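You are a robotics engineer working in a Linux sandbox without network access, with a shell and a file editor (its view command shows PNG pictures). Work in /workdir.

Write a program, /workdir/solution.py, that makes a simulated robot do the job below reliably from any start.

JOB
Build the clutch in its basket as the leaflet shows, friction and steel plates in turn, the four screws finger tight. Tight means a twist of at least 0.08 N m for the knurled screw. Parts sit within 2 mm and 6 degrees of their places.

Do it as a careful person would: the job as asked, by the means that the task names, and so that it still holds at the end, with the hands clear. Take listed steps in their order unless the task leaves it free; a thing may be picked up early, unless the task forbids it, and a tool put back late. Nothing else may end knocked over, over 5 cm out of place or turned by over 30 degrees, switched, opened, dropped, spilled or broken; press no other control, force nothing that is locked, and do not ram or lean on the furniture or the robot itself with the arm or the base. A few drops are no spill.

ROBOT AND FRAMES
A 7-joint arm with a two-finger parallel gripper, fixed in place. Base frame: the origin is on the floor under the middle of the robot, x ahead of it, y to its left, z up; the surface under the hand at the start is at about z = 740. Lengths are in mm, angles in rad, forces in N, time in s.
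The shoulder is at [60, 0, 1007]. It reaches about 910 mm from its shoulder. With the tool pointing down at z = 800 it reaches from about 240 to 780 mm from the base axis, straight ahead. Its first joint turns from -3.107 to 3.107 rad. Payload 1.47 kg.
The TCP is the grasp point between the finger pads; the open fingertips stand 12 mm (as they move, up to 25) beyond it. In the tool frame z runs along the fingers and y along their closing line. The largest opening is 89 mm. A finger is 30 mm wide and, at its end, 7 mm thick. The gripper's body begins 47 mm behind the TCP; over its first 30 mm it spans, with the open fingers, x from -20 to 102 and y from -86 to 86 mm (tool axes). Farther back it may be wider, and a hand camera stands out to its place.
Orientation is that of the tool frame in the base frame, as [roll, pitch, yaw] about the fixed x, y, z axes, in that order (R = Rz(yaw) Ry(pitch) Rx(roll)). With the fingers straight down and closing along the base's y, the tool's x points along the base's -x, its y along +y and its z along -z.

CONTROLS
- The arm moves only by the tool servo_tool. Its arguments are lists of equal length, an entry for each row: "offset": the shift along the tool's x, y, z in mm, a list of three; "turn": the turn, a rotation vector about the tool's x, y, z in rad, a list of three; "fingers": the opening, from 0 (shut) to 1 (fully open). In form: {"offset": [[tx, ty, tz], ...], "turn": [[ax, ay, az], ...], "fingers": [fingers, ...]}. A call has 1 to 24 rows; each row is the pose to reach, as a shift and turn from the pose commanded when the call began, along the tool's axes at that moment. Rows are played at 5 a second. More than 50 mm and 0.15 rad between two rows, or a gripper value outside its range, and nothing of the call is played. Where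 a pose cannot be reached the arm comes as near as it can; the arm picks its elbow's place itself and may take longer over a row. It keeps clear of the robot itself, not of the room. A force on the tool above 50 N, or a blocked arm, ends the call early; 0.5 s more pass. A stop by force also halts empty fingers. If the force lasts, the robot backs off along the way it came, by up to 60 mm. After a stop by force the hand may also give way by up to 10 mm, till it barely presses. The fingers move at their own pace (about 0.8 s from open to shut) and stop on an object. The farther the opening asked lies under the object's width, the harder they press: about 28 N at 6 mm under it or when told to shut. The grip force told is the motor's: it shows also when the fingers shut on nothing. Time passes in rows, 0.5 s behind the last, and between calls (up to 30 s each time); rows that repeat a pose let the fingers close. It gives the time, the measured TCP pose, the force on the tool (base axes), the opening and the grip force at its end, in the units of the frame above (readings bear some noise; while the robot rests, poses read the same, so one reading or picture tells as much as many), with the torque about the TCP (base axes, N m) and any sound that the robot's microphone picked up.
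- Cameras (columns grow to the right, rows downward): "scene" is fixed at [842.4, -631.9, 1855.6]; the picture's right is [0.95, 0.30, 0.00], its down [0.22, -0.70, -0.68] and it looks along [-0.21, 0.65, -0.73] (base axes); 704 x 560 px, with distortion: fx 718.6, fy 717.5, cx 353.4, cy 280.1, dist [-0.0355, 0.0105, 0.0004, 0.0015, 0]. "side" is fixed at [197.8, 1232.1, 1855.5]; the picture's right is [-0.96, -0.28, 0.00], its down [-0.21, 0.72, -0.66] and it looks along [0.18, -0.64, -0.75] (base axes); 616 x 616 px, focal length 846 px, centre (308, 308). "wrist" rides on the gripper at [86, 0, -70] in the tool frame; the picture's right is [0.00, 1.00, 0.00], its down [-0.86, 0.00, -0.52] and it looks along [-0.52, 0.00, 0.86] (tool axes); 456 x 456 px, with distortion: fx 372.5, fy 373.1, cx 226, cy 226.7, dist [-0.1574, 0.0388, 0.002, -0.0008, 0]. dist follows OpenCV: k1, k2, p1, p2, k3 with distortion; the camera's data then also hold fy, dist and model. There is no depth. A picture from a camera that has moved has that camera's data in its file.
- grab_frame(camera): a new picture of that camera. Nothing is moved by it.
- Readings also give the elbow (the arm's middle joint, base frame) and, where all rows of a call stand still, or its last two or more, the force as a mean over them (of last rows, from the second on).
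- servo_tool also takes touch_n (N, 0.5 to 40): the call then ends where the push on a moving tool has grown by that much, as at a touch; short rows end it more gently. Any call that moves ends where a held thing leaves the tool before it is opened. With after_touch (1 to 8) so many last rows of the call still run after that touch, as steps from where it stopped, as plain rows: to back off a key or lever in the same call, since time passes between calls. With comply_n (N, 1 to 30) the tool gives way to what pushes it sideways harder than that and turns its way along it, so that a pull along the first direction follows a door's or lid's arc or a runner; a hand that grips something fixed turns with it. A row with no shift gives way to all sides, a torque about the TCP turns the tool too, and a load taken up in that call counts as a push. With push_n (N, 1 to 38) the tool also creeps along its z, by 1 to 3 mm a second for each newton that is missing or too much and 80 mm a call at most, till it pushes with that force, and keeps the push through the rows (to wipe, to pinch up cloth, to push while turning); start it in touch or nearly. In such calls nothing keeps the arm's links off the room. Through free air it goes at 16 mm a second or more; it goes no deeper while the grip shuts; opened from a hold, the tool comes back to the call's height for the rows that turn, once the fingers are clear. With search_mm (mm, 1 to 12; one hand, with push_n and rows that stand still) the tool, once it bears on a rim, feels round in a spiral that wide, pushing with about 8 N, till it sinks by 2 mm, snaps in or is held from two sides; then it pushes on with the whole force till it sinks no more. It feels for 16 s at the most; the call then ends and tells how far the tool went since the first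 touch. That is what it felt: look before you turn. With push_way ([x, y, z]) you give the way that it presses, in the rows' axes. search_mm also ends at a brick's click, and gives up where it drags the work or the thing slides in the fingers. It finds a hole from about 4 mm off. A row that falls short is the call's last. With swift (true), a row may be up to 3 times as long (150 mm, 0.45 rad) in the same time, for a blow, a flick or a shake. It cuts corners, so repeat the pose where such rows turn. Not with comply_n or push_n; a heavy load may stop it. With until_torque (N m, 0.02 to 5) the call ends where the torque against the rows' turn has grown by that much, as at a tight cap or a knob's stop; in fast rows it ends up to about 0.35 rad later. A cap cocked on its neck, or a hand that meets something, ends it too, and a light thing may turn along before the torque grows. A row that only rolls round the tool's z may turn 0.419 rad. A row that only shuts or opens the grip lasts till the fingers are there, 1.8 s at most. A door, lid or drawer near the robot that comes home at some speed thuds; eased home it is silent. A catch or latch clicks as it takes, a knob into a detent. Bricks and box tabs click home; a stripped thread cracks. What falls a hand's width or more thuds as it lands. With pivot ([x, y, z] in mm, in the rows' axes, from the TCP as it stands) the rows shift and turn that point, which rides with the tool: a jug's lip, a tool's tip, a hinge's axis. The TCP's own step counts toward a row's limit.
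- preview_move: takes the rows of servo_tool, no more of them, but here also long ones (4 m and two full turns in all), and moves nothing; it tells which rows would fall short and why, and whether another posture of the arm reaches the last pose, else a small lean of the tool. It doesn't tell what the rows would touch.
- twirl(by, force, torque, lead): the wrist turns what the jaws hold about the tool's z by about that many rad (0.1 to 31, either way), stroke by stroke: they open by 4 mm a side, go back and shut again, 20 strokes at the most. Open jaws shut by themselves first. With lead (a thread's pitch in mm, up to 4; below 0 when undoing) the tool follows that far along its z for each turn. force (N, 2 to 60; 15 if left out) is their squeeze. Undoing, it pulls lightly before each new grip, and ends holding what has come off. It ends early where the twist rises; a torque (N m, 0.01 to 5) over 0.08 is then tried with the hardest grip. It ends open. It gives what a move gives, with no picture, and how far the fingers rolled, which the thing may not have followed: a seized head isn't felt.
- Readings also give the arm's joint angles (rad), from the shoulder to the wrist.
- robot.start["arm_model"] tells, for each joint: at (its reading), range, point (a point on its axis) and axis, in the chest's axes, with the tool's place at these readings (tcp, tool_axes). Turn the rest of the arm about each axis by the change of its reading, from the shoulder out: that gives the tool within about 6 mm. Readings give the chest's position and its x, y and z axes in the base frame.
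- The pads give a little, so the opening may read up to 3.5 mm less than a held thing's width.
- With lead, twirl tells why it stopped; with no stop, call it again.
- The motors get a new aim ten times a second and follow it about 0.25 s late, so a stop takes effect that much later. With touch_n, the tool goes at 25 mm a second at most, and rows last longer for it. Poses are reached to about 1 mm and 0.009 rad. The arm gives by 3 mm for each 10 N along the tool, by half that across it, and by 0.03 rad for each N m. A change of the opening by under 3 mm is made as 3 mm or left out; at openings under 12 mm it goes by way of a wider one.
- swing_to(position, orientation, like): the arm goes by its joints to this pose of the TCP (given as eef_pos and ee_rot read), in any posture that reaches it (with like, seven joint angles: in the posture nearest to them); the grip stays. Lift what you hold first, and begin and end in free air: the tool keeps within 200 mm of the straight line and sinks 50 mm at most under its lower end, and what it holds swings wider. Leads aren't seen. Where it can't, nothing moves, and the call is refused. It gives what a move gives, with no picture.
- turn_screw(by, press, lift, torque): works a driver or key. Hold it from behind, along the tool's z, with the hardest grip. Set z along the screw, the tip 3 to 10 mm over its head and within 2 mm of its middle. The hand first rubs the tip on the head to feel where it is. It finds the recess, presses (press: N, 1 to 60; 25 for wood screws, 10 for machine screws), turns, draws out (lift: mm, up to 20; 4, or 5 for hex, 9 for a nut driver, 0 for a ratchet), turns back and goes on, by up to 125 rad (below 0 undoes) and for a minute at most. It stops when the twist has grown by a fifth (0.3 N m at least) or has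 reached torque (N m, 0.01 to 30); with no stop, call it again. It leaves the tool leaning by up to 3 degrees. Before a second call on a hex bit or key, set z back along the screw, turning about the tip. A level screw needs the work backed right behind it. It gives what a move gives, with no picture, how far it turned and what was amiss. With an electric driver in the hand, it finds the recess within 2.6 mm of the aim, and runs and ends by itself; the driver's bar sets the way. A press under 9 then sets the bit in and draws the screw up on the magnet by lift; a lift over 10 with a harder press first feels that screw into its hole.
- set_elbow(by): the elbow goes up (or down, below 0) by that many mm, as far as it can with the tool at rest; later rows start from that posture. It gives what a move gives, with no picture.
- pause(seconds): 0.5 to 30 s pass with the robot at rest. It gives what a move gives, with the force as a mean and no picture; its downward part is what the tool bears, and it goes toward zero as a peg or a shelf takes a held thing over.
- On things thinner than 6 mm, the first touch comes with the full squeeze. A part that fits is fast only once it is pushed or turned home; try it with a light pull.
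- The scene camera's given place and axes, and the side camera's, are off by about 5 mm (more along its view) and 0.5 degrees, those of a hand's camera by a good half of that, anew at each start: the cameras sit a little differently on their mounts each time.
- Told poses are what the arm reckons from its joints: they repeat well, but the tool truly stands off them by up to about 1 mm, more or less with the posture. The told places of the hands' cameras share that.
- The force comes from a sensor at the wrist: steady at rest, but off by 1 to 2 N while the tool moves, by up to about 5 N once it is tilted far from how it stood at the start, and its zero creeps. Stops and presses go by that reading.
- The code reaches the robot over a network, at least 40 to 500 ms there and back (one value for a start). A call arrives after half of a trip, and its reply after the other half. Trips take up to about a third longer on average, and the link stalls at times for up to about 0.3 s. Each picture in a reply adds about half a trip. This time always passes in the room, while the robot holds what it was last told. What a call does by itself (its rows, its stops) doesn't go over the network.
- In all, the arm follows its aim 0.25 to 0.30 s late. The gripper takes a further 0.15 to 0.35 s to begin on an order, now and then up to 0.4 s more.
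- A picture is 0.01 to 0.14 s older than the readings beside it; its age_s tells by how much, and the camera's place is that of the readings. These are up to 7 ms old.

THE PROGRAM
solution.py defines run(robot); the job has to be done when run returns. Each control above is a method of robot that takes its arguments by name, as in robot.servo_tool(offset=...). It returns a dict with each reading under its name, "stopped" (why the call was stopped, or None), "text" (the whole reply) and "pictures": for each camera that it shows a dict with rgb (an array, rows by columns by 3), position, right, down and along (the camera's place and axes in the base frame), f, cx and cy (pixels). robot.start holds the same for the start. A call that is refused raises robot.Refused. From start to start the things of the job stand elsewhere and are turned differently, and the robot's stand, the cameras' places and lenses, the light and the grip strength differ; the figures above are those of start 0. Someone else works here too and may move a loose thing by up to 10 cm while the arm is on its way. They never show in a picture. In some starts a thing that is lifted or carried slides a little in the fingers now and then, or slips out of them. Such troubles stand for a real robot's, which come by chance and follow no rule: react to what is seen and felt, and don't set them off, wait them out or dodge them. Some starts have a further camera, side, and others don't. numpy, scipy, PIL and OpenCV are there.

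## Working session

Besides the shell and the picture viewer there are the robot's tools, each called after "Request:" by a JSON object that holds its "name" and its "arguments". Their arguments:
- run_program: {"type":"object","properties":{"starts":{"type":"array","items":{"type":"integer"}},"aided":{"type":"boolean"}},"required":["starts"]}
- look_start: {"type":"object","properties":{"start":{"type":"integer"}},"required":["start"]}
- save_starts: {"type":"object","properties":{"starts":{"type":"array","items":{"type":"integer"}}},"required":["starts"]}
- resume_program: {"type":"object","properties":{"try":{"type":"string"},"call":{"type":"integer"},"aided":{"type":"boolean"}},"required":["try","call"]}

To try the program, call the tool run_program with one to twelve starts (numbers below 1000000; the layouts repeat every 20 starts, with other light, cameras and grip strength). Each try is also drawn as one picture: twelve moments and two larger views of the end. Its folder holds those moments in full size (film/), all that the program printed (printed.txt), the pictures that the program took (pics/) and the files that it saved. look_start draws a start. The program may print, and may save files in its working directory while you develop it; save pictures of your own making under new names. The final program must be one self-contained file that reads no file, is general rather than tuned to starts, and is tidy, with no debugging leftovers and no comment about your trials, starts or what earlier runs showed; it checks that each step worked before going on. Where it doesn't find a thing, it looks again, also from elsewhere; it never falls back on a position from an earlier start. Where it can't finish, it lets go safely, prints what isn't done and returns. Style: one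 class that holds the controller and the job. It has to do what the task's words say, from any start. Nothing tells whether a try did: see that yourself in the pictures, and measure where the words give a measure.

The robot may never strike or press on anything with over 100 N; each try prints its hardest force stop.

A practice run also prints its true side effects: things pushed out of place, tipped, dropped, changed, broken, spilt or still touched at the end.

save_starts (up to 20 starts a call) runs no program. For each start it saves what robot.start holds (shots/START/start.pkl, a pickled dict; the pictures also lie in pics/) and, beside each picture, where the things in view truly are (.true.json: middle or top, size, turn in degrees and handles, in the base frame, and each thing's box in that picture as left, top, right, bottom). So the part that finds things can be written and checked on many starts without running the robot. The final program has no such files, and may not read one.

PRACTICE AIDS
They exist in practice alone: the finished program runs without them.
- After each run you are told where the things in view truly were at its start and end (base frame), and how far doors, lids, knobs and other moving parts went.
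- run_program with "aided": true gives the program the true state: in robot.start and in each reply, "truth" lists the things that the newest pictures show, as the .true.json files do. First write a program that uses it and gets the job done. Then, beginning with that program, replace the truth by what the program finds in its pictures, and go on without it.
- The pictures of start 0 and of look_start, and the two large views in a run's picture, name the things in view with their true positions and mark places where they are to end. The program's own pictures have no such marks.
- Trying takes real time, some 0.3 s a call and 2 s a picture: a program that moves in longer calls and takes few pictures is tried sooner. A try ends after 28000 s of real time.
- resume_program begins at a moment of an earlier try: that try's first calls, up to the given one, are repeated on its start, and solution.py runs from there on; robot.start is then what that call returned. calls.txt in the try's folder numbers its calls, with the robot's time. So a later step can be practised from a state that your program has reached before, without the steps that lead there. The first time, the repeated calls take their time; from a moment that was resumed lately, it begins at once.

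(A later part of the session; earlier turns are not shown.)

```bash
cd /workdir; ls; wc -l src/*.py dev/*.py; cat src/i_job.py
```

```text
dev
pics
runs
shots
solution.py
src
src_v0
start0
v
    69 src/a_head.py
    40 src/b_arm.py
   119 src/c_view.py
   155 src/d_edges.py
    86 src/e_parts.py
    82 src/f_bench.py
   268 src/g_rods.py
   222 src/h_plan.py
   607 src/i_job.py
    67 dev/base.py
    25 dev/cam.py
    72 dev/ctl.py
    21 dev/e1.py
    52 dev/e2.py
     6 dev/e3.py
    12 dev/e4.py
     8 dev/e5.py
    10 dev/e6.py
    20 dev/e7.py
    15 dev/e8.py
    13 dev/e9.py
    55 dev/hook.py
    60 dev/lab.py
    14 dev/m1.py
    33 dev/m2.py
    16 dev/mk.py
    54 dev/ms.py
     9 dev/show.py
    10 dev/t1.py
    14 dev/t2.py
    29 dev/t3.py
    19 dev/t4.py
  2282 total


# ---------------------------------------------------------------- the job

TABLE = 740.0
ORDER = (["washer", "hub"] + ["friction plate", "steel plate"] * 3
         + ["friction plate", "pin", "bearing", "pressure plate"] + ["spring"] * 4 + ["screw"] * 4)
# The height of each part's seat above the table, and how far above it the part may be let go.
SEATS = {"washer": (45, 14), "hub": (48, 8), "friction plate": (52, 27), "steel plate": (52, 27), "pin": (72, 9),
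         "bearing": (68, 22), "pressure plate": (57, 12), "spring": (74, 24), "screw": (95, 0.1)}
SCREW_HOME = 89.5
TIGHT = 0.14
# The edges by which a rod is known once it is built in.
CROWNS = {"pin": np.vstack([arc(4.8, 23, 20), arc(11, -4, 28)]),
          "spring": np.vstack([arc(8.3, 14.5, 28), arc(6.2, 14.5, 20)]),
          "screw": np.vstack([arc(8.1, 10.5, 36), arc(2.3, 10.5, 10)])}


class ClutchBuilder:
    """Finds the parts with the wrist camera and builds them in, one by one, checking each."""

    def __init__(self, robot):
        self.robot, self.arm = robot, arm_from(robot.start)
        self.note(robot.start)
        self.opening = self.gap
        self.mount, self.grey, self.table = np.zeros(6), None, TABLE
        self.basket = self.facing = self.leaflet = self.overview = self.terrain = self.held = None
        self.blocks, self.loose, self.built, self.surveys = [], [], [], 0
        self.grips = {name: flat_grips(name) if name in FLAT else rod_grips(name) for name in SEATS}

    # ------------------------------------------------------------ moving

    def note(self, reply):
        """Takes in a reply; tells whether the call ran to its end."""
        self.reply, self.gap = reply, reply["finger_gap"]
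        self.place, self.joints = np.array(reply["eef_pos"], float), np.array(reply["joint angles"], float)
        self.axes = Rotation.from_euler("xyz", reply["ee_rot"]).as_matrix()
        return not reply["stopped"]

    def play(self, offsets, turns, **options):
        fingers = [float(np.clip(self.opening / FULL_GAP, 0, 1))] * len(offsets)
        return self.note(self.robot.servo_tool(offset=np.asarray(offsets, float).tolist(), fingers=fingers,
                                               turn=np.asarray(turns, float).tolist(), **options))

    def move(self, place, axes=None, step=40, **options):
        """Moves the tool in a straight line."""
        axes = self.axes if axes is None else axes
        offset, turn = self.axes.T @ (place - self.place), turn_between(self.axes, axes)
        count = min(int(max(np.linalg.norm(offset) / step, np.linalg.norm(turn) / 0.12)) + 1, 23)
        shares = np.minimum(np.arange(1, count + 2) / count, 1)[:, None]
        return self.play(shares * offset, shares * turn, **options)

    def align(self, place, axes):
        """Moves to a pose in free air and corrects what the arm missed."""
        for _ in range(3):
            self.move(place, axes)
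            if np.linalg.norm((self.place - place) * [1, 1, 0.3]) < 0.35:
                break

    def grip(self, opening):
        self.opening = opening
        self.play(np.zeros((2, 3)), np.zeros((2, 3)))

    def creep(self, place, axes, step):
        """Moves on until the tool is there or truly touches something."""
        free = self.reply["wrist_force"][2]
        for _ in range(3):
            if self.move(place, axes, step, touch_n=4):
                return True
            if self.place[2] - place[2] < 1 or self.reply["wrist_force"][2] - free > 1.5:
                break
        return False

    def lower(self, place, axes, first):
        """Goes straight down to a pose, with care from first mm above it; tells how far it fell short."""
        if self.place[2] > place[2] + first + 8:
            self.align(np.r_[place[:2], self.place[2]], axes)
            self.creep(place + first * UP, axes, 6)
        if not self.reply["stopped"]:
            self.align(np.r_[place[:2], self.place[2]], axes)
            self.creep(place, axes, 2)
        return self.place[2] - place[2]

    def clearance(self, places, axes):
        """For each pose, the room under the hand and what it holds."""
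        hand = hand_points(self.gap)
        points = [hand.close[::9], hand.sparse[::2]] + (part_solids(self.held) if self.held else [])
        return -sinking(self.terrain.wide, self.terrain.chart, np.vstack(points), np.array(places), np.array(axes))

    def above(self, place, axes, least=0):
        """A place straight above, clear of everything around as far as the arm reaches."""
        lift = max(least, 14 - self.clearance([place], [axes])[0])
        while lift > 25 and posture(self.arm, place + lift * UP, axes) is None:
            lift = max(lift - 8, 25)
        return place + lift * UP

    def rise(self, least=0):
        place = self.above(self.place, self.axes, least)
        if place[2] > self.place[2] + 3:
            self.move(place, step=25)

    def stop_at(self, place, axes):
        joints = posture(self.arm, place, axes)
        return None if joints is None else Thing(place=place, axes=axes, joints=joints)

    def is_clear(self, start, end):
        poses = [forward(self.arm, start.joints + share * (end.joints - start.joints))[:2]
                 for share in np.linspace(0, 1, 8 + int(14 * abs(end.joints - start.joints).max()))]
        room = self.clearance(*zip(*poses))
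        return room.min() > min(8, room[0] - 1.5, room[-1] - 1.5)

    def routes(self, goal):
        """Ways to a stop, the most direct first."""
        here = Thing(place=self.place, axes=self.axes, joints=self.joints)
        yield [here, goal]
        for inward, up in ((0, 50), (50, 50), (0, 110), (100, 100), (100, 180), (170, 180)):
            vias = [self.stop_at(end.place - min(inward, max(reach(end.place) - 380, 0)) * heading(bearing(end.place))
                                 + up * UP, end.axes) for end in (here, goal)]
            yield from ([here] + some + [goal] for some in (vias[:1], vias[1:], vias) if None not in some)

    def travel(self, place, axes):
        """Swings to a pose in free air by a clear way; tells whether it got there."""
        goal = self.stop_at(place, axes)
        if goal is None:
            return False
        self.rise()
        for route in self.routes(goal):
            if all(self.is_clear(*leg) for leg in zip(route, route[1:])):
                if len(route) > 2: log('route', len(route))  #D
                try:
                    return all(self.note(self.robot.swing_to(
                        position=stop.place.tolist(), like=stop.joints.tolist(),
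                        orientation=Rotation.from_matrix(stop.axes).as_euler("xyz").tolist())) for stop in route[1:])
                except self.robot.Refused as refusal:  #D
                    log('REFUSED', refusal); return False  #D
                except self.robot.Refused:
                    return False
        log('NO ROUTE', self.place, place)  #D
        return False

    # ------------------------------------------------------------ looking

    def look(self):
        self.note(self.robot.pause(seconds=0.5))
        view = make_view(self.robot.grab_frame(camera="wrist")["pictures"]["wrist"], self.gap, self.mount)
        if self.grey is None:
            self.grey = table_grey(view)
        paint(view, self.grey)
        keep_view(self, view)  #D
        return view

    def told(self, view, place, axes):
        """A tool pose, measured in the newest view, as the arm's own readings have it."""
        turn = self.axes @ view.tool.T
        return self.place + turn @ (place - view.place), turn @ axes

    def look_down(self, point, height, yaw):
        """A picture straight down from a height above the table, as near over a point as the arm gets."""
        axes = tool_axes(yaw, rad(31.2))
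        for inward in range(0, 200, 30):
            place = np.r_[point[:2], self.table + height] - inward * heading(bearing(point)) - axes @ CAMERA_AT
            if posture(self.arm, place, axes) is not None:
                return self.look() if self.travel(place, axes) else None
        return None

    def study(self, point, count, distance=105):
        """Close pictures of a point from several sides, as little hidden as can be."""
        options = []
        for yaw in bearing(point) + rad(np.arange(-150, 151, 30)):
            for tilt in (-0.25, 0, 0.3, 0.6, 0.9, 1.15):
                axes = tool_axes(yaw, tilt)
                places = point - np.array([[distance], [distance + 35], [distance + 80]]) * axes[:, 2]
                for place in places[self.clearance(places, [axes] * 3) > 14][:1]:
                    eye = place + axes @ CAMERA_AT
                    slant = np.arccos(unit(eye - point)[2])
                    merit = (-2 * hidden_share(self.terrain, point, eye) - np.linalg.norm(eye - point) / 150
                             - 1.5 * max(0.42 - slant, slant - 0.7, 0) - 0.1 * abs(tilt)
                             - 0.08 * abs(wrap(yaw - yaw_and_tilt(self.axes)[0])))
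                    options.append(Thing(place=place, axes=axes, sight=unit(eye - point), merit=merit,
                                         yaw=yaw - bearing(point)))
        chosen = []
        while options and len(chosen) < count:
            spread = lambda option: min([0.7] + [np.linalg.norm(option.sight - other.sight) for other in chosen])
            options.sort(key=lambda option: option.merit + 2.5 * spread(option))
            best = options.pop()
            if posture(self.arm, best.place, best.axes) is not None:
                chosen.append(best)
        chosen.sort(key=lambda option: option.yaw, reverse=bool(self.joints[6] < 0))
        views = [self.look() for option in chosen if self.travel(option.place, option.axes)]
        if not views:
            raise RuntimeError("the camera cannot be brought to a part")
        return views

    def register(self, view):
        """Corrects a view's place by the basket and the large parts in it."""
        outlines = [carried(np.vstack([WALL, BASE]), self.basket.place, self.basket.axes)]
        for part in self.built:
            if part.name in ("hub", "pressure plate"):
                outlines.append(carried(POST_TOPS if part.name == "hub" else FLAT[part.name].outline,
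                                        part.place, part.axes))
        centre = self.basket.place + 76 * UP
        hiding = [np.vstack(part_solids(self.in_hand(view)))] if self.held else []
        fit = fit_outline([mask_out(view, hiding)], moved(np.vstack(outlines), -centre), centre, np.eye(3),
                          lean=1e4, height=0.5, spin=50, stages=(4, 2, 1.5))
        log('   reg', fit.place - centre, round(np.degrees(turn_between(np.eye(3), fit.axes)[2]), 2), round(fit.match, 2))  #D
        if fit.match > 0.2:
            view.place, view.tool = centre + fit.axes.T @ (view.place - fit.place), fit.axes.T @ view.tool
            set_mount(view, self.mount)
        return view

    # ------------------------------------------------------------ the bench

    def map_out(self, without=None):
        """Draws up what stands on the table."""
        wall = Thing(place=(self.basket.place + 170 * heading(self.facing))[:2], yaw=self.facing)
        solids = basket_solids(self.basket) + leaflet_solids(self.leaflet or wall, self.table)
        solids += sum(map(block_solids, self.blocks), [])
        solids += sum((part_solids(part) for part in self.loose + self.built if part is not without), [])
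        self.terrain = make_terrain(self.basket.place, self.table, solids)

    def find_basket(self):
        """Finds the basket from high up, then measures it and the camera's mount from close by."""
        scene = self.robot.start["pictures"]["scene"]
        eye, along = np.array(scene["position"]), np.array(scene["along"])
        middle = eye + along * (TABLE - eye[2]) / along[2]
        self.terrain = make_terrain(middle, TABLE + 85, [])
        for yaw in bearing(middle) + np.array([0, 0.45, -0.45]):
            self.overview = self.look_down(SHOULDER + (reach(middle) + 40) * heading(yaw), 550, yaw)
            for place in spot_basket(self.overview, TABLE) if self.overview else []:
                views = []
                for side, distance, tilt in ((0, 120, 0.6), (-1.75, 100, 0), (0, 130, 0), (1.75, 100, 0)):
                    for more in (0, 0.25, 0.5):
                        axes = tool_axes(bearing(place) + side * (1 - more), tilt + more)
                        if self.travel(place + 50 * UP - (distance + 40 * more) * axes[:, 2], axes):
                            views.append(self.look())
                            break
                if len(views) < 3:
                    continue
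                pose, mount, quality = calibrate(views + [self.overview], place)
                log('basket', pose, mount, round(quality, 2))  #D
                if quality > 0.7:
                    self.basket, self.mount, self.table = Thing(place=pose[:3], axes=about_z(pose[3])), mount, pose[2]
                    self.facing = bearing(pose) + wrap(pose[3] - bearing(pose), np.pi / 2)
                    return self.map_out()
        raise RuntimeError("the basket was not found")

    def feel_height(self):
        """Touches the top of the shaft, so that the heights in pictures agree with the fingertips."""
        axes = tool_axes(bearing(self.basket.place), 0)
        place = self.basket.place + (65 + tip_length(3)) * UP
        if self.travel(place + 50 * UP, axes):
            self.grip(3)
            place, axes = self.told(self.look(), place, axes)
            self.lower(place - 4 * UP, axes, 12)
            self.move(self.place - UP)
            error = self.place[2] - place[2]
            log('touch', round(error, 2), self.reply['wrist_force'])  #D
            if abs(error) < 3:
                self.mount[2] -= error
                self.table = self.basket.place[2] = self.table + error
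            self.rise(45)
            self.grip(FULL_GAP)

    def on_bench(self, chart):
        """Where in a chart a loose thing may lie: not off the table's front edge, nor under the leaflet."""
        points, ahead = chart_points(chart), heading(self.facing)[:2]
        corners = [posed([slab(*block.half, 0)], block)[0][:, :2] @ ahead for block in self.blocks]
        front = np.min(corners) if corners else self.basket.place[:2] @ ahead - 300
< truncated lines 312-355 >
...[0], *p.place.round().astype(int), round(p.match, 2)) for p in lumps])  #D
        self.loose += [lump for lump in lumps if lump.match > 0.8]
        for lump in lumps:
            self.strike(lump)
            if self.missing(*(name for name, kind in ROD.items() if kind.colour == lump.name)) > 0:
                self.measure(lump)
        self.map_out()

    def is_taken(self, find):
        """Whether a find is just a part that is already known."""
        for part in self.loose:
            distance = np.linalg.norm((part.place - find.place)[:2])
            if distance < (45 if part.name in ("hub", "pressure plate") and find.name not in FLAT else 11):
                return True
        return False

    def strike(self, part):
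        self.loose = [other for other in self.loose if other is not part]

    def measure(self, rough):
        """Replaces a loose part, or a lump that may be one, by what close pictures show there."""
        self.strike(rough)
        self.map_out()
        if rough.name in FLAT:
            views = self.study(rough.place + FLAT[rough.name].rim[0] * UP, 2, 120)
            found = find_flat(views, rough.name, make_chart(rough.place, 100, 1.0), [rough.place[2]], 1)
            part = found[0] if found else None
        else:
            names = [name for name, kind in ROD.items() if rough.name in (name, kind.colour)]
            part = fit_rod(self.study(rough.place, 3), names, rough.place, self.table)
        if part: log_part(self, 'fit', part)  #D
        if not part or part.match < 0.4:
            return None
        part.failures = getattr(rough, "failures", 0)
        self.loose = [other for other in self.loose if np.linalg.norm(other.place - part.place) > 8] + [part]
        return part

    def locate(self, name):
        """The next part of a kind, measured from close by."""
        for _ in range(7):
            rough = min((part for part in self.loose if part.name == name), default=None,
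                        key=lambda part: (getattr(part, "failures", 0), -part.match))
            if rough is None:
                self.survey()
                continue
            part = self.measure(rough)
            if part:
                return part
            self.look_about(rough.place)
        raise RuntimeError(f"no {name} was found")

    # ------------------------------------------------------------ handling

    def seat_for(self, name):
        """Where the next part of a kind belongs."""
        height, slack = SEATS[name]
        hub = next((part for part in self.built if part.name == "hub"), self.basket)
        guide = self.basket if name == "friction plate" else hub
        axes, place = about_z(np.arctan2(guide.axes[1, 0], guide.axes[0, 0])), guide.place
        if name in ("friction plate", "steel plate"):
            stack = sum(FLAT[part.name].height for part in self.built if part.name in ("friction plate", "steel plate"))
            height, slack = height + stack, slack - stack
        elif name in ("pin", "bearing"):
            place = self.basket.place
        elif name in ("spring", "screw"):
            posts = [place + 27 * axes @ heading(rad(45 + 90 * k)) for k in range(4)]
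            place = max((post for post in posts if not any(
                part.name == name and np.linalg.norm((part.place - post)[:2]) < 10 for part in self.built)), key=reach)
        seat = Thing(name=name, place=np.r_[place[:2], self.table + height], axes=axes, slack=slack, cost=0, final=True)
        seat.poses = like_poses(seat)
        return seat

    def rests_for(self, part):
        """Poses on a free patch of the table in which a rod can be laid down for a new grip."""
        if part.name not in ROD:
            return []
        chart = self.terrain.chart
        offsets = (chart_points(chart) - self.basket.place[:2]) @ about_z(self.facing)[:2, :2]
        free = (self.terrain.heights[0] < self.table + 1) & self.on_bench(chart) & (offsets[..., 0] < 0)
        room = np.minimum(cv2.distanceTransform(free.astype(np.uint8), cv2.DIST_L2, 5), 60)
        spot = peaks_of(room - 0.1 * np.linalg.norm(offsets - [-150, 0], axis=2), chart, -1e3, 50, 1)[0][0]
        rests = []
        for rise, cost in [(0, 1.5), (-10, 1.7), (-20, 2)] + [(90, 1.5)] * (part.name == "spring"):
            axis = np.cos(rad(rise)) * heading(0) + np.sin(rad(rise)) * UP
            poses = like_poses(Thing(name=part.name, axes=rod_axes(axis)))
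            if rise < 90:
                poses = np.vstack([about_z(bearing(spot) + rad(yaw)) @ poses for yaw in range(0, 360, 30)])
            rests.append(Thing(place=np.r_[spot, self.table + underside(ROD[part.name], axis)], poses=poses,
                               slack=1.0, cost=cost, final=False))
        return rests

    def in_hand(self, view):
        return Thing(name=self.held.name, place=view.place + view.tool @ self.held.place, axes=view.tool @ self.held.axes)

    def pick(self, part, plan):
        """Takes a part, after a last look at it from above the grip."""
        grip, place, axes = plan.grip, plan.pick.place, plan.pick.axes
        self.map_out()
        if not self.travel(self.above(place, axes, 50), axes):
            return False
        self.grip(grip.free)
        view = self.look()
        seen = refit_level(view, part)
        shift = seen.place - part.place
        log('   last look', shift, round(float(seen.match), 2))  #D
        if seen.match < 0.3 or np.linalg.norm(shift) > 3:
            return False
        short = self.lower(*self.told(view, place + shift, axes), 12)
        there = short < (2.8 if grip.inside else 1.5)
        if there:
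            self.grip(grip.hold)
        log('   picked', round(short, 1), self.gap, grip.width, self.reply['wrist_force'], (self.reply['stopped'] or '')[:60])  #D
        if not there or not grip.inside and not -3.5 < self.gap - grip.width < 1.5:
            self.grip(grip.free)
            self.rise(30)
            return False
        self.held = Thing(name=part.name, place=-grip.axes.T @ grip.place, axes=grip.axes.T)
        self.strike(part)
        self.map_out()
        points = np.vstack(part_solids(part)) - self.basket.place
        under_gear = 70.5 - np.hypot(*points[points[:, 2] < 32, :2].T).min(initial=99)
        if under_gear > 0:
            self.move(self.place + 2 * UP + under_gear * unit((part.place - self.basket.place) * [1, 1, 0]), step=3)
        self.move(self.place + 8 * UP, step=4)
        self.rise(17)
        return True

    def check_hold(self, view, grip):
        """Measures how the part sits in the fingers; tells whether it is still there."""
        before = self.held
        found = refit_held(view, self.in_hand(view))
        self.held = Thing(name=found.name, place=view.tool.T @ (found.place - view.place), axes=view.tool.T @ found.axes)
        log('   hold', self.held.place - before.place, np.degrees(turn_between(np.eye(3), self.held.axes @ before.axes.T)).round(1), round(float(found.match), 2), self.gap); log_part(self, '   held', found)  #D
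        if grip.inside:
            return found.match > 0.3
        if found.match < 0.25:
            self.held = before
        return self.gap > grip.width - 3.5

    def put(self, plan):
        """Carries the held part to its goal and lets it go there; tells whether it got that far."""
        grip, goal, put = plan.grip, plan.goal, plan.put
        arrived = self.travel(self.above(put.place + put.lift * UP, put.axes, 12), put.axes)
        for attempt in range(3):
            view = self.look()
            if not self.check_hold(view, grip):
                self.held = None
                self.grip(grip.free)
                return False
            if not arrived:
                raise RuntimeError(f"no way was found to carry the {self.held.name}")
            if goal.final:
                self.register(view)
            axes = put.pose @ self.held.axes.T
            depth = put.lift + 0.3 if put.lift or not (self.held.name == "screw" or not goal.final) else -1.0
            place, axes = self.told(view, goal.place + depth * UP - axes @ self.held.place, axes)
            hover = self.place[2]
            short = self.lower(place, axes, 10)
            log('   put', round(short, 1), self.place - place, self.reply['wrist_force'], (self.reply['stopped'] or '')[:60])  #D
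            if short > 2.5 and goal.final and not grip.inside:
                self.play(np.zeros((2, 3)), np.zeros((2, 3)), push_n=8, search_mm=3, push_way=(-self.axes[2]).tolist())
                short = self.place[2] - place[2]
                log('   searched', round(short, 1), self.place - place, self.reply['stopped'])  #D
            if short < 2.5 or attempt == 2:
                break
            self.move(np.r_[self.place[:2], hover], step=10)
        self.let_go(grip)
        return True

    def let_go(self, grip):
        part = self.in_hand(Thing(place=self.place, tool=self.axes))
        self.grip(grip.release)
        self.held, part.match = None, 0.5
        self.loose.append(part)
        self.map_out()
        self.move(self.place + 8 * UP, step=4)
        self.rise(10)

    def inspect(self, seat):
        """The part at a seat, if close pictures show it there; else it is sought among the loose ones."""
        name, left = seat.name, self.loose.pop()
        self.map_out()
        outline = FLAT[name].outline if name in FLAT else CROWNS[name]
        views = [self.register(view) for view in self.study(np.r_[seat.place[:2], self.table + 85], 2)]
        fit = fit_outline(views, outline, seat.place, seat.axes, height=0.1)
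        log('   inspect', fit.place - seat.place, np.degrees(turn_between(seat.axes, fit.axes)).round(1), round(float(fit.match), 2), 'left at', left.place - seat.place); log_part(self, '   seat', Thing(name=name, **vars(fit)))  #D
        return Thing(name=name, place=np.r_[fit.place[:2], seat.place[2]], axes=fit.axes, match=fit.match)

    def install(self, name):
        """Builds in the next part of a kind, by way of the table where one grip cannot do it."""
        for _ in range(10):
            checkpoint(self, name)  #D
            part, seat = self.locate(name), self.seat_for(name)
            part.failures += 1
            self.map_out(without=part)
            plan = (plan_move(self.arm, self.terrain, part, self.grips[name], [seat])
                    or plan_move(self.arm, self.terrain, part, self.grips[name], self.rests_for(part)))
            log_plan(plan)  #D
            if not (plan and self.pick(part, plan) and self.put(plan)):
                continue
            if not plan.goal.final:
                self.loose[-1].failures = -1
                continue
            part = self.inspect(seat)
            if part:
                self.built.append(part)
                self.map_out()
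                return part
        raise RuntimeError(f"the {name} could not be built in")

    # ------------------------------------------------------------ the screws

    def reach_screw(self, screw, yaw, tips, opening):
        """Brings the open fingers, upright, down around a screw's head, their tips that high above the table."""
        axes = tool_axes(yaw, 0)
        place = np.r_[screw.place[:2], self.table + tips + tip_length(16)]
        if not self.travel(self.above(place, axes, 30), axes):
            return False
        self.grip(opening)
        view = self.register(self.look())
        short = self.lower(*self.told(view, place, axes), 10)
        log('   at screw', round(short, 1))  #D
        return short < 1.5

    def roll(self, angle, opening, advance=0.0, **options):
        """Sets the fingers, then rolls the hand about its axis."""
        count = int(abs(angle) / 0.41) + 1
        shares = np.r_[0, 0, np.arange(1, count + 1) / count][:, None]
        self.opening = opening
        return self.play(shares * [0, 0, advance], shares * [0, 0, angle], **options)

    def run_down(self, screw):
        """Spins a screw in, stroke by stroke, until it resists."""
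        if self.reach_screw(screw, bearing(screw.place) + 2.75, 96.8, 24):
            place, axes = self.place, self.axes
            for stroke in range(10):
                if not self.roll(5.5, 11, 0.87, until_torque=0.08):
                    break
                self.roll(-5.5, 22, -0.87)
                self.move(place, axes)
            log('   ran down', stroke, self.gap, self.reply['ft_torque'], self.reply['wrist_force'], (self.reply['stopped'] or '')[:100])  #D
            self.grip(24)
        self.rise(20)

    def tighten(self, screw):
        """Twists a screw that is run down; tells whether the twist was reached."""
        outward = screw.place - self.basket.place
        yaw = bearing(screw.place) + wrap(np.arctan2(outward[1], outward[0]) - bearing(screw.place), np.pi)
        reached = self.reach_screw(screw, yaw + rad(25), 92, 24)
        if reached:
            self.note(self.robot.twirl(by=0.8, force=30, torque=TIGHT, lead=1.0))
            reached = "rose to the torque" in (self.reply["stopped"] or "")
            log('   twirl', self.reply['stopped'], self.reply['text'][-150:].replace('\n', ' '))  #D
            self.grip(24)
        self.rise(20)
        return reached

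    def fasten(self, screw):
        for _ in range(3):
            checkpoint(self, 'fasten')  #D
            self.run_down(screw)
            if self.tighten(screw):
                views = [self.register(view) for view in self.study(screw.place, 2)]
                fit = fit_outline(views, CROWNS["screw"], np.r_[screw.place[:2], self.table + SCREW_HOME], np.eye(3),
                                  height=0.1)
                log('   home', fit.place - screw.place, round(float(fit.match), 2)); log_part(self, '   home', Thing(name='screw', **vars(fit)))  #D
                screw.place[2] = self.table + SCREW_HOME
                return self.map_out()
        raise RuntimeError("a screw could not be made tight")

    # ------------------------------------------------------------ the whole

    def build(self):
        if not self.basket:  #D
         self.find_basket()  #D1
         self.feel_height()  #D1
         self.survey()  #D1
         if self.missing(*SEATS):  #D1
             self.survey()  #D1
        if self.built and self.built[-1].name == 'screw' and self.built[-1].place[2] > self.table + 92: self.fasten(self.built[-1])  #D
        for name in ORDER[len(self.built):]:
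            part = self.install(name)
            if name == "screw":
                self.fasten(part)
        self.rise(80)

    def run(self):
        try:
            self.build()
            print("The clutch is built and its four screws are tight.")
        except (RuntimeError, self.robot.Refused) as trouble:
            print(f"Not finished: {trouble}. Not built in: {', '.join(ORDER[len(self.built):]) or 'nothing'}.")


def run(robot):
    ClutchBuilder(robot).run()
```

```bash
cd /workdir; sed -n 195,250p src/i_job.py; cat src/a_head.py src/b_arm.py src/c_view.py
```

```text
        """Corrects a view's place by the basket and the large parts in it."""
        outlines = [carried(np.vstack([WALL, BASE]), self.basket.place, self.basket.axes)]
        for part in self.built:
            if part.name in ("hub", "pressure plate"):
                outlines.append(carried(POST_TOPS if part.name == "hub" else FLAT[part.name].outline,
                                        part.place, part.axes))
        centre = self.basket.place + 76 * UP
        hiding = [np.vstack(part_solids(self.in_hand(view)))] if self.held else []
        fit = fit_outline([mask_out(view, hiding)], moved(np.vstack(outlines), -centre), centre, np.eye(3),
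                          lean=1e4, height=0.5, spin=50, stages=(4, 2, 1.5))
        log('   reg', fit.place - centre, round(np.degrees(turn_between(np.eye(3), fit.axes)[2]), 2), round(fit.match, 2))  #D
        if fit.match > 0.2:
            view.place, view.tool = centre + fit.axes.T @ (view.place - fit.place), fit.axes.T @ view.tool
            set_mount(view, self.mount)
        return view

    # ------------------------------------------------------------ the bench

    def map_out(self, without=None):
        """Draws up what stands on the table."""
        wall = Thing(place=(self.basket.place + 170 * heading(self.facing))[:2], yaw=self.facing)
        solids = basket_solids(self.basket) + leaflet_solids(self.leaflet or wall, self.table)
        solids += sum(map(block_solids, self.blocks), [])
        solids += sum((part_solids(part) for part in self.loose + self.built if part is not without), [])
        self.terrain = make_terrain(self.basket.place, self.table, solids)

    def find_basket(self):
        """Finds the basket from high up, then measures it and the camera's mount from close by."""
        scene = self.robot.start["pictures"]["scene"]
        eye, along = np.array(scene["position"]), np.array(scene["along"])
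        middle = eye + along * (TABLE - eye[2]) / along[2]
        self.terrain = make_terrain(middle, TABLE + 85, [])
        for yaw in bearing(middle) + np.array([0, 0.45, -0.45]):
            self.overview = self.look_down(SHOULDER + (reach(middle) + 40) * heading(yaw), 550, yaw)
            for place in spot_basket(self.overview, TABLE) if self.overview else []:
                views = []
                for side, distance, tilt in ((0, 120, 0.6), (-1.75, 100, 0), (0, 130, 0), (1.75, 100, 0)):
                    for more in (0, 0.25, 0.5):
                        axes = tool_axes(bearing(place) + side * (1 - more), tilt + more)
                        if self.travel(place + 50 * UP - (distance + 40 * more) * axes[:, 2], axes):
                            views.append(self.look())
                            break
                if len(views) < 3:
                    continue
                pose, mount, quality = calibrate(views + [self.overview], place)
                log('basket', pose, mount, round(quality, 2))  #D
                if quality > 0.7:
                    self.basket, self.mount, self.table = Thing(place=pose[:3], axes=about_z(pose[3])), mount, pose[2]
                    self.facing = bearing(pose) + wrap(pose[3] - bearing(pose), np.pi / 2)
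                    return self.map_out()
        raise RuntimeError("the basket was not found")

    def feel_height(self):
        """Touches the top of the shaft, so that the heights in pictures agree with the fingertips."""
        axes = tool_axes(bearing(self.basket.place), 0)
        place = self.basket.place + (65 + tip_length(3)) * UP
"""Builds a multi-plate clutch in its basket, guided by the wrist camera and the force sensor."""
from types import SimpleNamespace as Thing

import cv2
import numpy as np
from scipy.optimize import least_squares
from scipy.spatial.transform import Rotation

rad = np.radians
UP = np.array([0.0, 0.0, 1.0])
FULL_GAP = 88.8
SIDE = 500
SHOULDER = np.array([60.0, 0.0, 1007.0])
CAMERA_AT = np.array([86.0, 0.0, -70.0])
CAMERA_AXES = np.array([[0.0, -0.8554, -0.518], [1.0, 0.0, 0.0], [0.0, -0.518, 0.8554]])


# ---------------------------------------------------------------- geometry

def unit(v):
    v = np.asarray(v, float)
    return v / np.maximum(np.linalg.norm(v, axis=-1, keepdims=True), 1e-12)


def wrap(angle, period=2 * np.pi):
    return (angle + period / 2) % period - period / 2


def heading(yaw):
    return np.array([np.cos(yaw), np.sin(yaw), 0.0])


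def about_z(angle):
    c, s = np.cos(angle), np.sin(angle)
    return np.array([[c, -s, 0.0], [s, c, 0.0], [0.0, 0.0, 1.0]])


def turned(vector):
    return cv2.Rodrigues(np.asarray(vector, float))[0]


def turn_between(a, b):
    """Rotation vector, in the axes of a, that leads from orientation a to b."""
    return Rotation.from_matrix(a.T @ b).as_rotvec()


def tool_axes(yaw, tilt):
    """Tool with a level closing line, its camera side towards yaw and raised by tilt."""
    c, s = np.cos(tilt), np.sin(tilt)
    return about_z(yaw) @ np.array([[c, 0.0, s], [0.0, -1.0, 0.0], [s, 0.0, -c]])


def yaw_and_tilt(axes):
    yaw = np.arctan2(axes[0, 1], -axes[1, 1])
    return yaw, np.arctan2(axes[2, 0], -axes[2, 2])


def bearing(point):
    return np.arctan2(point[1] - SHOULDER[1], point[0] - SHOULDER[0])


def reach(point):
    return np.hypot(point[0] - SHOULDER[0], point[1] - SHOULDER[1])


def tip_length(gap):
    """How far the fingertips stand beyond the TCP at an opening."""
    return np.sqrt(55.0 ** 2 - (gap / 2 - 8.935) ** 2) - 30.04


# ---------------------------------------------------------------- the arm

def arm_from(start):
    model, chest = start["arm_model"], np.array(start["chest position"], float)
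    return Thing(at=np.array(model["at"]), range=np.array(model["range"]),
                 point=np.array(model["point"]) + chest, axis=unit(model["axis"]),
                 tcp=np.array(model["tcp"]) + chest, axes=np.array(model["tool_axes"]).T)


def forward(arm, joints):
    """TCP, tool axes, and each joint's point and axis."""
    turn, shift = np.eye(3), np.zeros(3)
    points, axes = np.zeros((7, 3)), np.zeros((7, 3))
    for i in range(7):
        points[i], axes[i] = turn @ arm.point[i] + shift, turn @ arm.axis[i]
        turn = turn @ turned(arm.axis[i] * (joints[i] - arm.at[i]))
        shift = points[i] - turn @ arm.point[i]
    return turn @ arm.tcp + shift, turn @ arm.axes, points, axes


def posture(arm, place, axes):
    """Joint angles with the elbow up that reach a pose with room to spare, or None."""
    if np.linalg.norm(place - 247 * axes[:, 2] - SHOULDER) > 730:
        return None
    facing = bearing(place - 200 * axes[:, 2])
    joints = np.array([facing, 0.3, 0, 1.7, 0, 1.4, -wrap(yaw_and_tilt(axes)[0] - facing)])
    free = [0, 1, 3, 4, 5, 6]
    for _ in range(40):
        tcp, now, points, hinges = forward(arm, joints)
        miss = np.r_[(place - tcp) / 300, cv2.Rodrigues(axes @ now.T)[0].ravel()]
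        if np.abs(miss).max() < 1e-3:
            within = (joints > arm.range[:, 0] + 0.1) & (joints < arm.range[:, 1] - 0.1)
            stretch = np.linalg.norm(points[5] - SHOULDER)
            return joints if within.all() and stretch < 643 and points[5, 2] > 830 else None
        rates = np.c_[np.cross(hinges, tcp - points) / 300, hinges][free].T
        step = np.linalg.solve(rates.T @ rates + 1e-4 * np.eye(6), rates.T @ miss)
        joints[free] += step / max(1.0, np.abs(step).max() / 0.3)
    return None


def hand_boxes(gap):
    """The gripper as boxes (x, y and z ranges) in the tool frame, the finger plates first."""
    g, tip = gap / 2, tip_length(gap)
    half = [(-15, 15, g, g + 7, tip - 42, tip),
            (-8, 8, g + 7, g + 12.5, tip - 42, tip - 13),
            (-13, 13, g, g + 19, tip - 55, tip - 37),
            (-13, 13, 0, g + 34, tip - 72, tip - 49),
            (-20, 20, 0, g + 42, -90, -50),
            (-38, 38, 0, 52, -150, -95),
            (20, 108, 0, 16, -104, -62),
            (-58, -20, 0, 24, -124, -83)]
    return np.array([box for x0, x1, y0, y1, z0, z1 in half
                     for box in ((x0, x1, y0, y1, z0, z1), (x0, x1, -y1, -y0, z0, z1))], float)


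# ---------------------------------------------------------------- pictures

def make_view(picture, gap, mount):
    """A wrist picture without its distortion, with the told pose of the tool that took it."""
    focal, middle = picture["f"], (SIDE - 1) / 2
    lens = np.array([[focal, 0, picture["cx"]], [0, picture.get("fy", focal), picture["cy"]], [0, 0, 1]])
    pinhole = np.array([[focal, 0, middle], [0, focal, middle], [0, 0, 1]])
    u, v = cv2.initUndistortRectifyMap(lens, np.array(picture.get("dist", [0.0] * 5), float), None,
                                       pinhole, (SIDE, SIDE), cv2.CV_32FC1)
    raw = np.asarray(picture["rgb"], np.float32)
    rgb = cv2.remap(raw, u, v, cv2.INTER_CUBIC, borderMode=cv2.BORDER_REPLICATE).clip(0, 255)
    left, _, right = np.linalg.svd(np.column_stack([picture["right"], picture["down"], picture["along"]]))
    tool = left @ right @ CAMERA_AXES.T
    view = Thing(rgb=rgb, tone=np.sqrt(blur(rgb, 0.6) + 10), pinhole=pinhole, tool=tool,
                 place=np.array(picture["position"], float) - tool @ CAMERA_AT)
    set_mount(view, mount)
    hand = np.zeros((SIDE, SIDE), np.uint8)
    for box in hand_boxes(gap)[:8]:
        corners = np.stack(np.meshgrid(box[:2], box[2:4], box[4:]), -1).reshape(-1, 3)
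        outline = cv2.convexHull(project(view, view.place + corners @ tool.T).round().astype(np.int32))
        cv2.fillConvexPoly(hand, outline, 1)
    inside = (u > 1) & (v > 1) & (u < raw.shape[1] - 2) & (v < raw.shape[0] - 2)
    view.seen = (inside & (grow(hand, 3) == 0)).astype(np.float32)
    view.field = edge_field(view.tone) * view.seen[..., None]
    return view


def set_mount(view, mount):
    """Places the camera by its measured shift (mm) and turn (mrad) on the gripper."""
    view.eye = view.place + view.tool @ (CAMERA_AT + mount[:3])
    view.axes = view.tool @ turned(mount[3:] / 1000) @ CAMERA_AXES


def blur(image, sigma):
    return cv2.GaussianBlur(image, (0, 0), sigma)


def disc(radius):
    span = np.arange(-int(radius), int(radius) + 1)
    return (np.hypot(span[:, None], span) <= radius + 0.01).astype(np.uint8)


def grow(image, radius):
    return cv2.dilate(image, disc(radius))


def shrink(image, radius):
    return cv2.erode(image, disc(radius))


def ramp(value, low, high):
    return np.clip((value - low) / (high - low), 0, 1)


def project(view, points):
    local = (np.asarray(points, float) - view.eye) @ view.axes
    return local[..., :2] / np.maximum(local[..., 2:], 5.0) * view.pinhole[0, 0] + view.pinhole[:2, 2]


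def rays(view, pixels):
    flat = (np.asarray(pixels, float) - view.pinhole[:2, 2]) / view.pinhole[0, 0]
    return unit(flat @ view.axes[:, :2].T + view.axes[:, 2])


def sample(image, pixels):
    flat = np.asarray(pixels, np.float32).reshape(-1, 2)
    padded = np.resize(flat, (-(-len(flat) // 256), 256, 2))
    values = cv2.remap(image, padded, None, cv2.INTER_LINEAR).reshape(-1, *image.shape[2:])
    return values[:len(flat)].reshape(np.shape(pixels)[:-1] + image.shape[2:])


def make_chart(centre, half, step):
    """A square grid in the base's x (columns) and y (rows)."""
    count = 2 * int(half / step) + 1
    return Thing(corner=np.array(centre[:2], float) - (count - 1) / 2 * step, step=step, size=(count, count))


def chart_points(chart):
    return chart.corner + chart.step * np.stack(np.meshgrid(*map(np.arange, chart.size)), -1)


def chart_cells(chart, points):
    return (np.asarray(points)[..., :2] - chart.corner) / chart.step


def cell_of(chart, points):
    """Row and column of the chart's cell nearest to each point."""
    cells = np.rint(chart_cells(chart, points)).astype(int).clip(0, chart.size[0] - 1)
    return cells[..., 1], cells[..., 0]


def flatten(view, image, chart, z):
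    """The picture as it would be if all it shows lay at height z."""
    corner = np.r_[chart.corner, z] - view.eye
    warp = view.pinhole @ view.axes.T @ np.array([[chart.step, 0, 0], [0, chart.step, 0], corner]).T
    return cv2.warpPerspective(image, warp, chart.size, flags=cv2.INTER_LINEAR | cv2.WARP_INVERSE_MAP)


def mosaic(views, name, chart, z):
    """Mean over the views of one of their maps, laid on the level z; 0 where nothing is seen."""
    total = sum(flatten(v, getattr(v, name) * v.seen, chart, z) for v in views)
    return total / np.maximum(sum(flatten(v, v.seen, chart, z) for v in views), 0.5)
```

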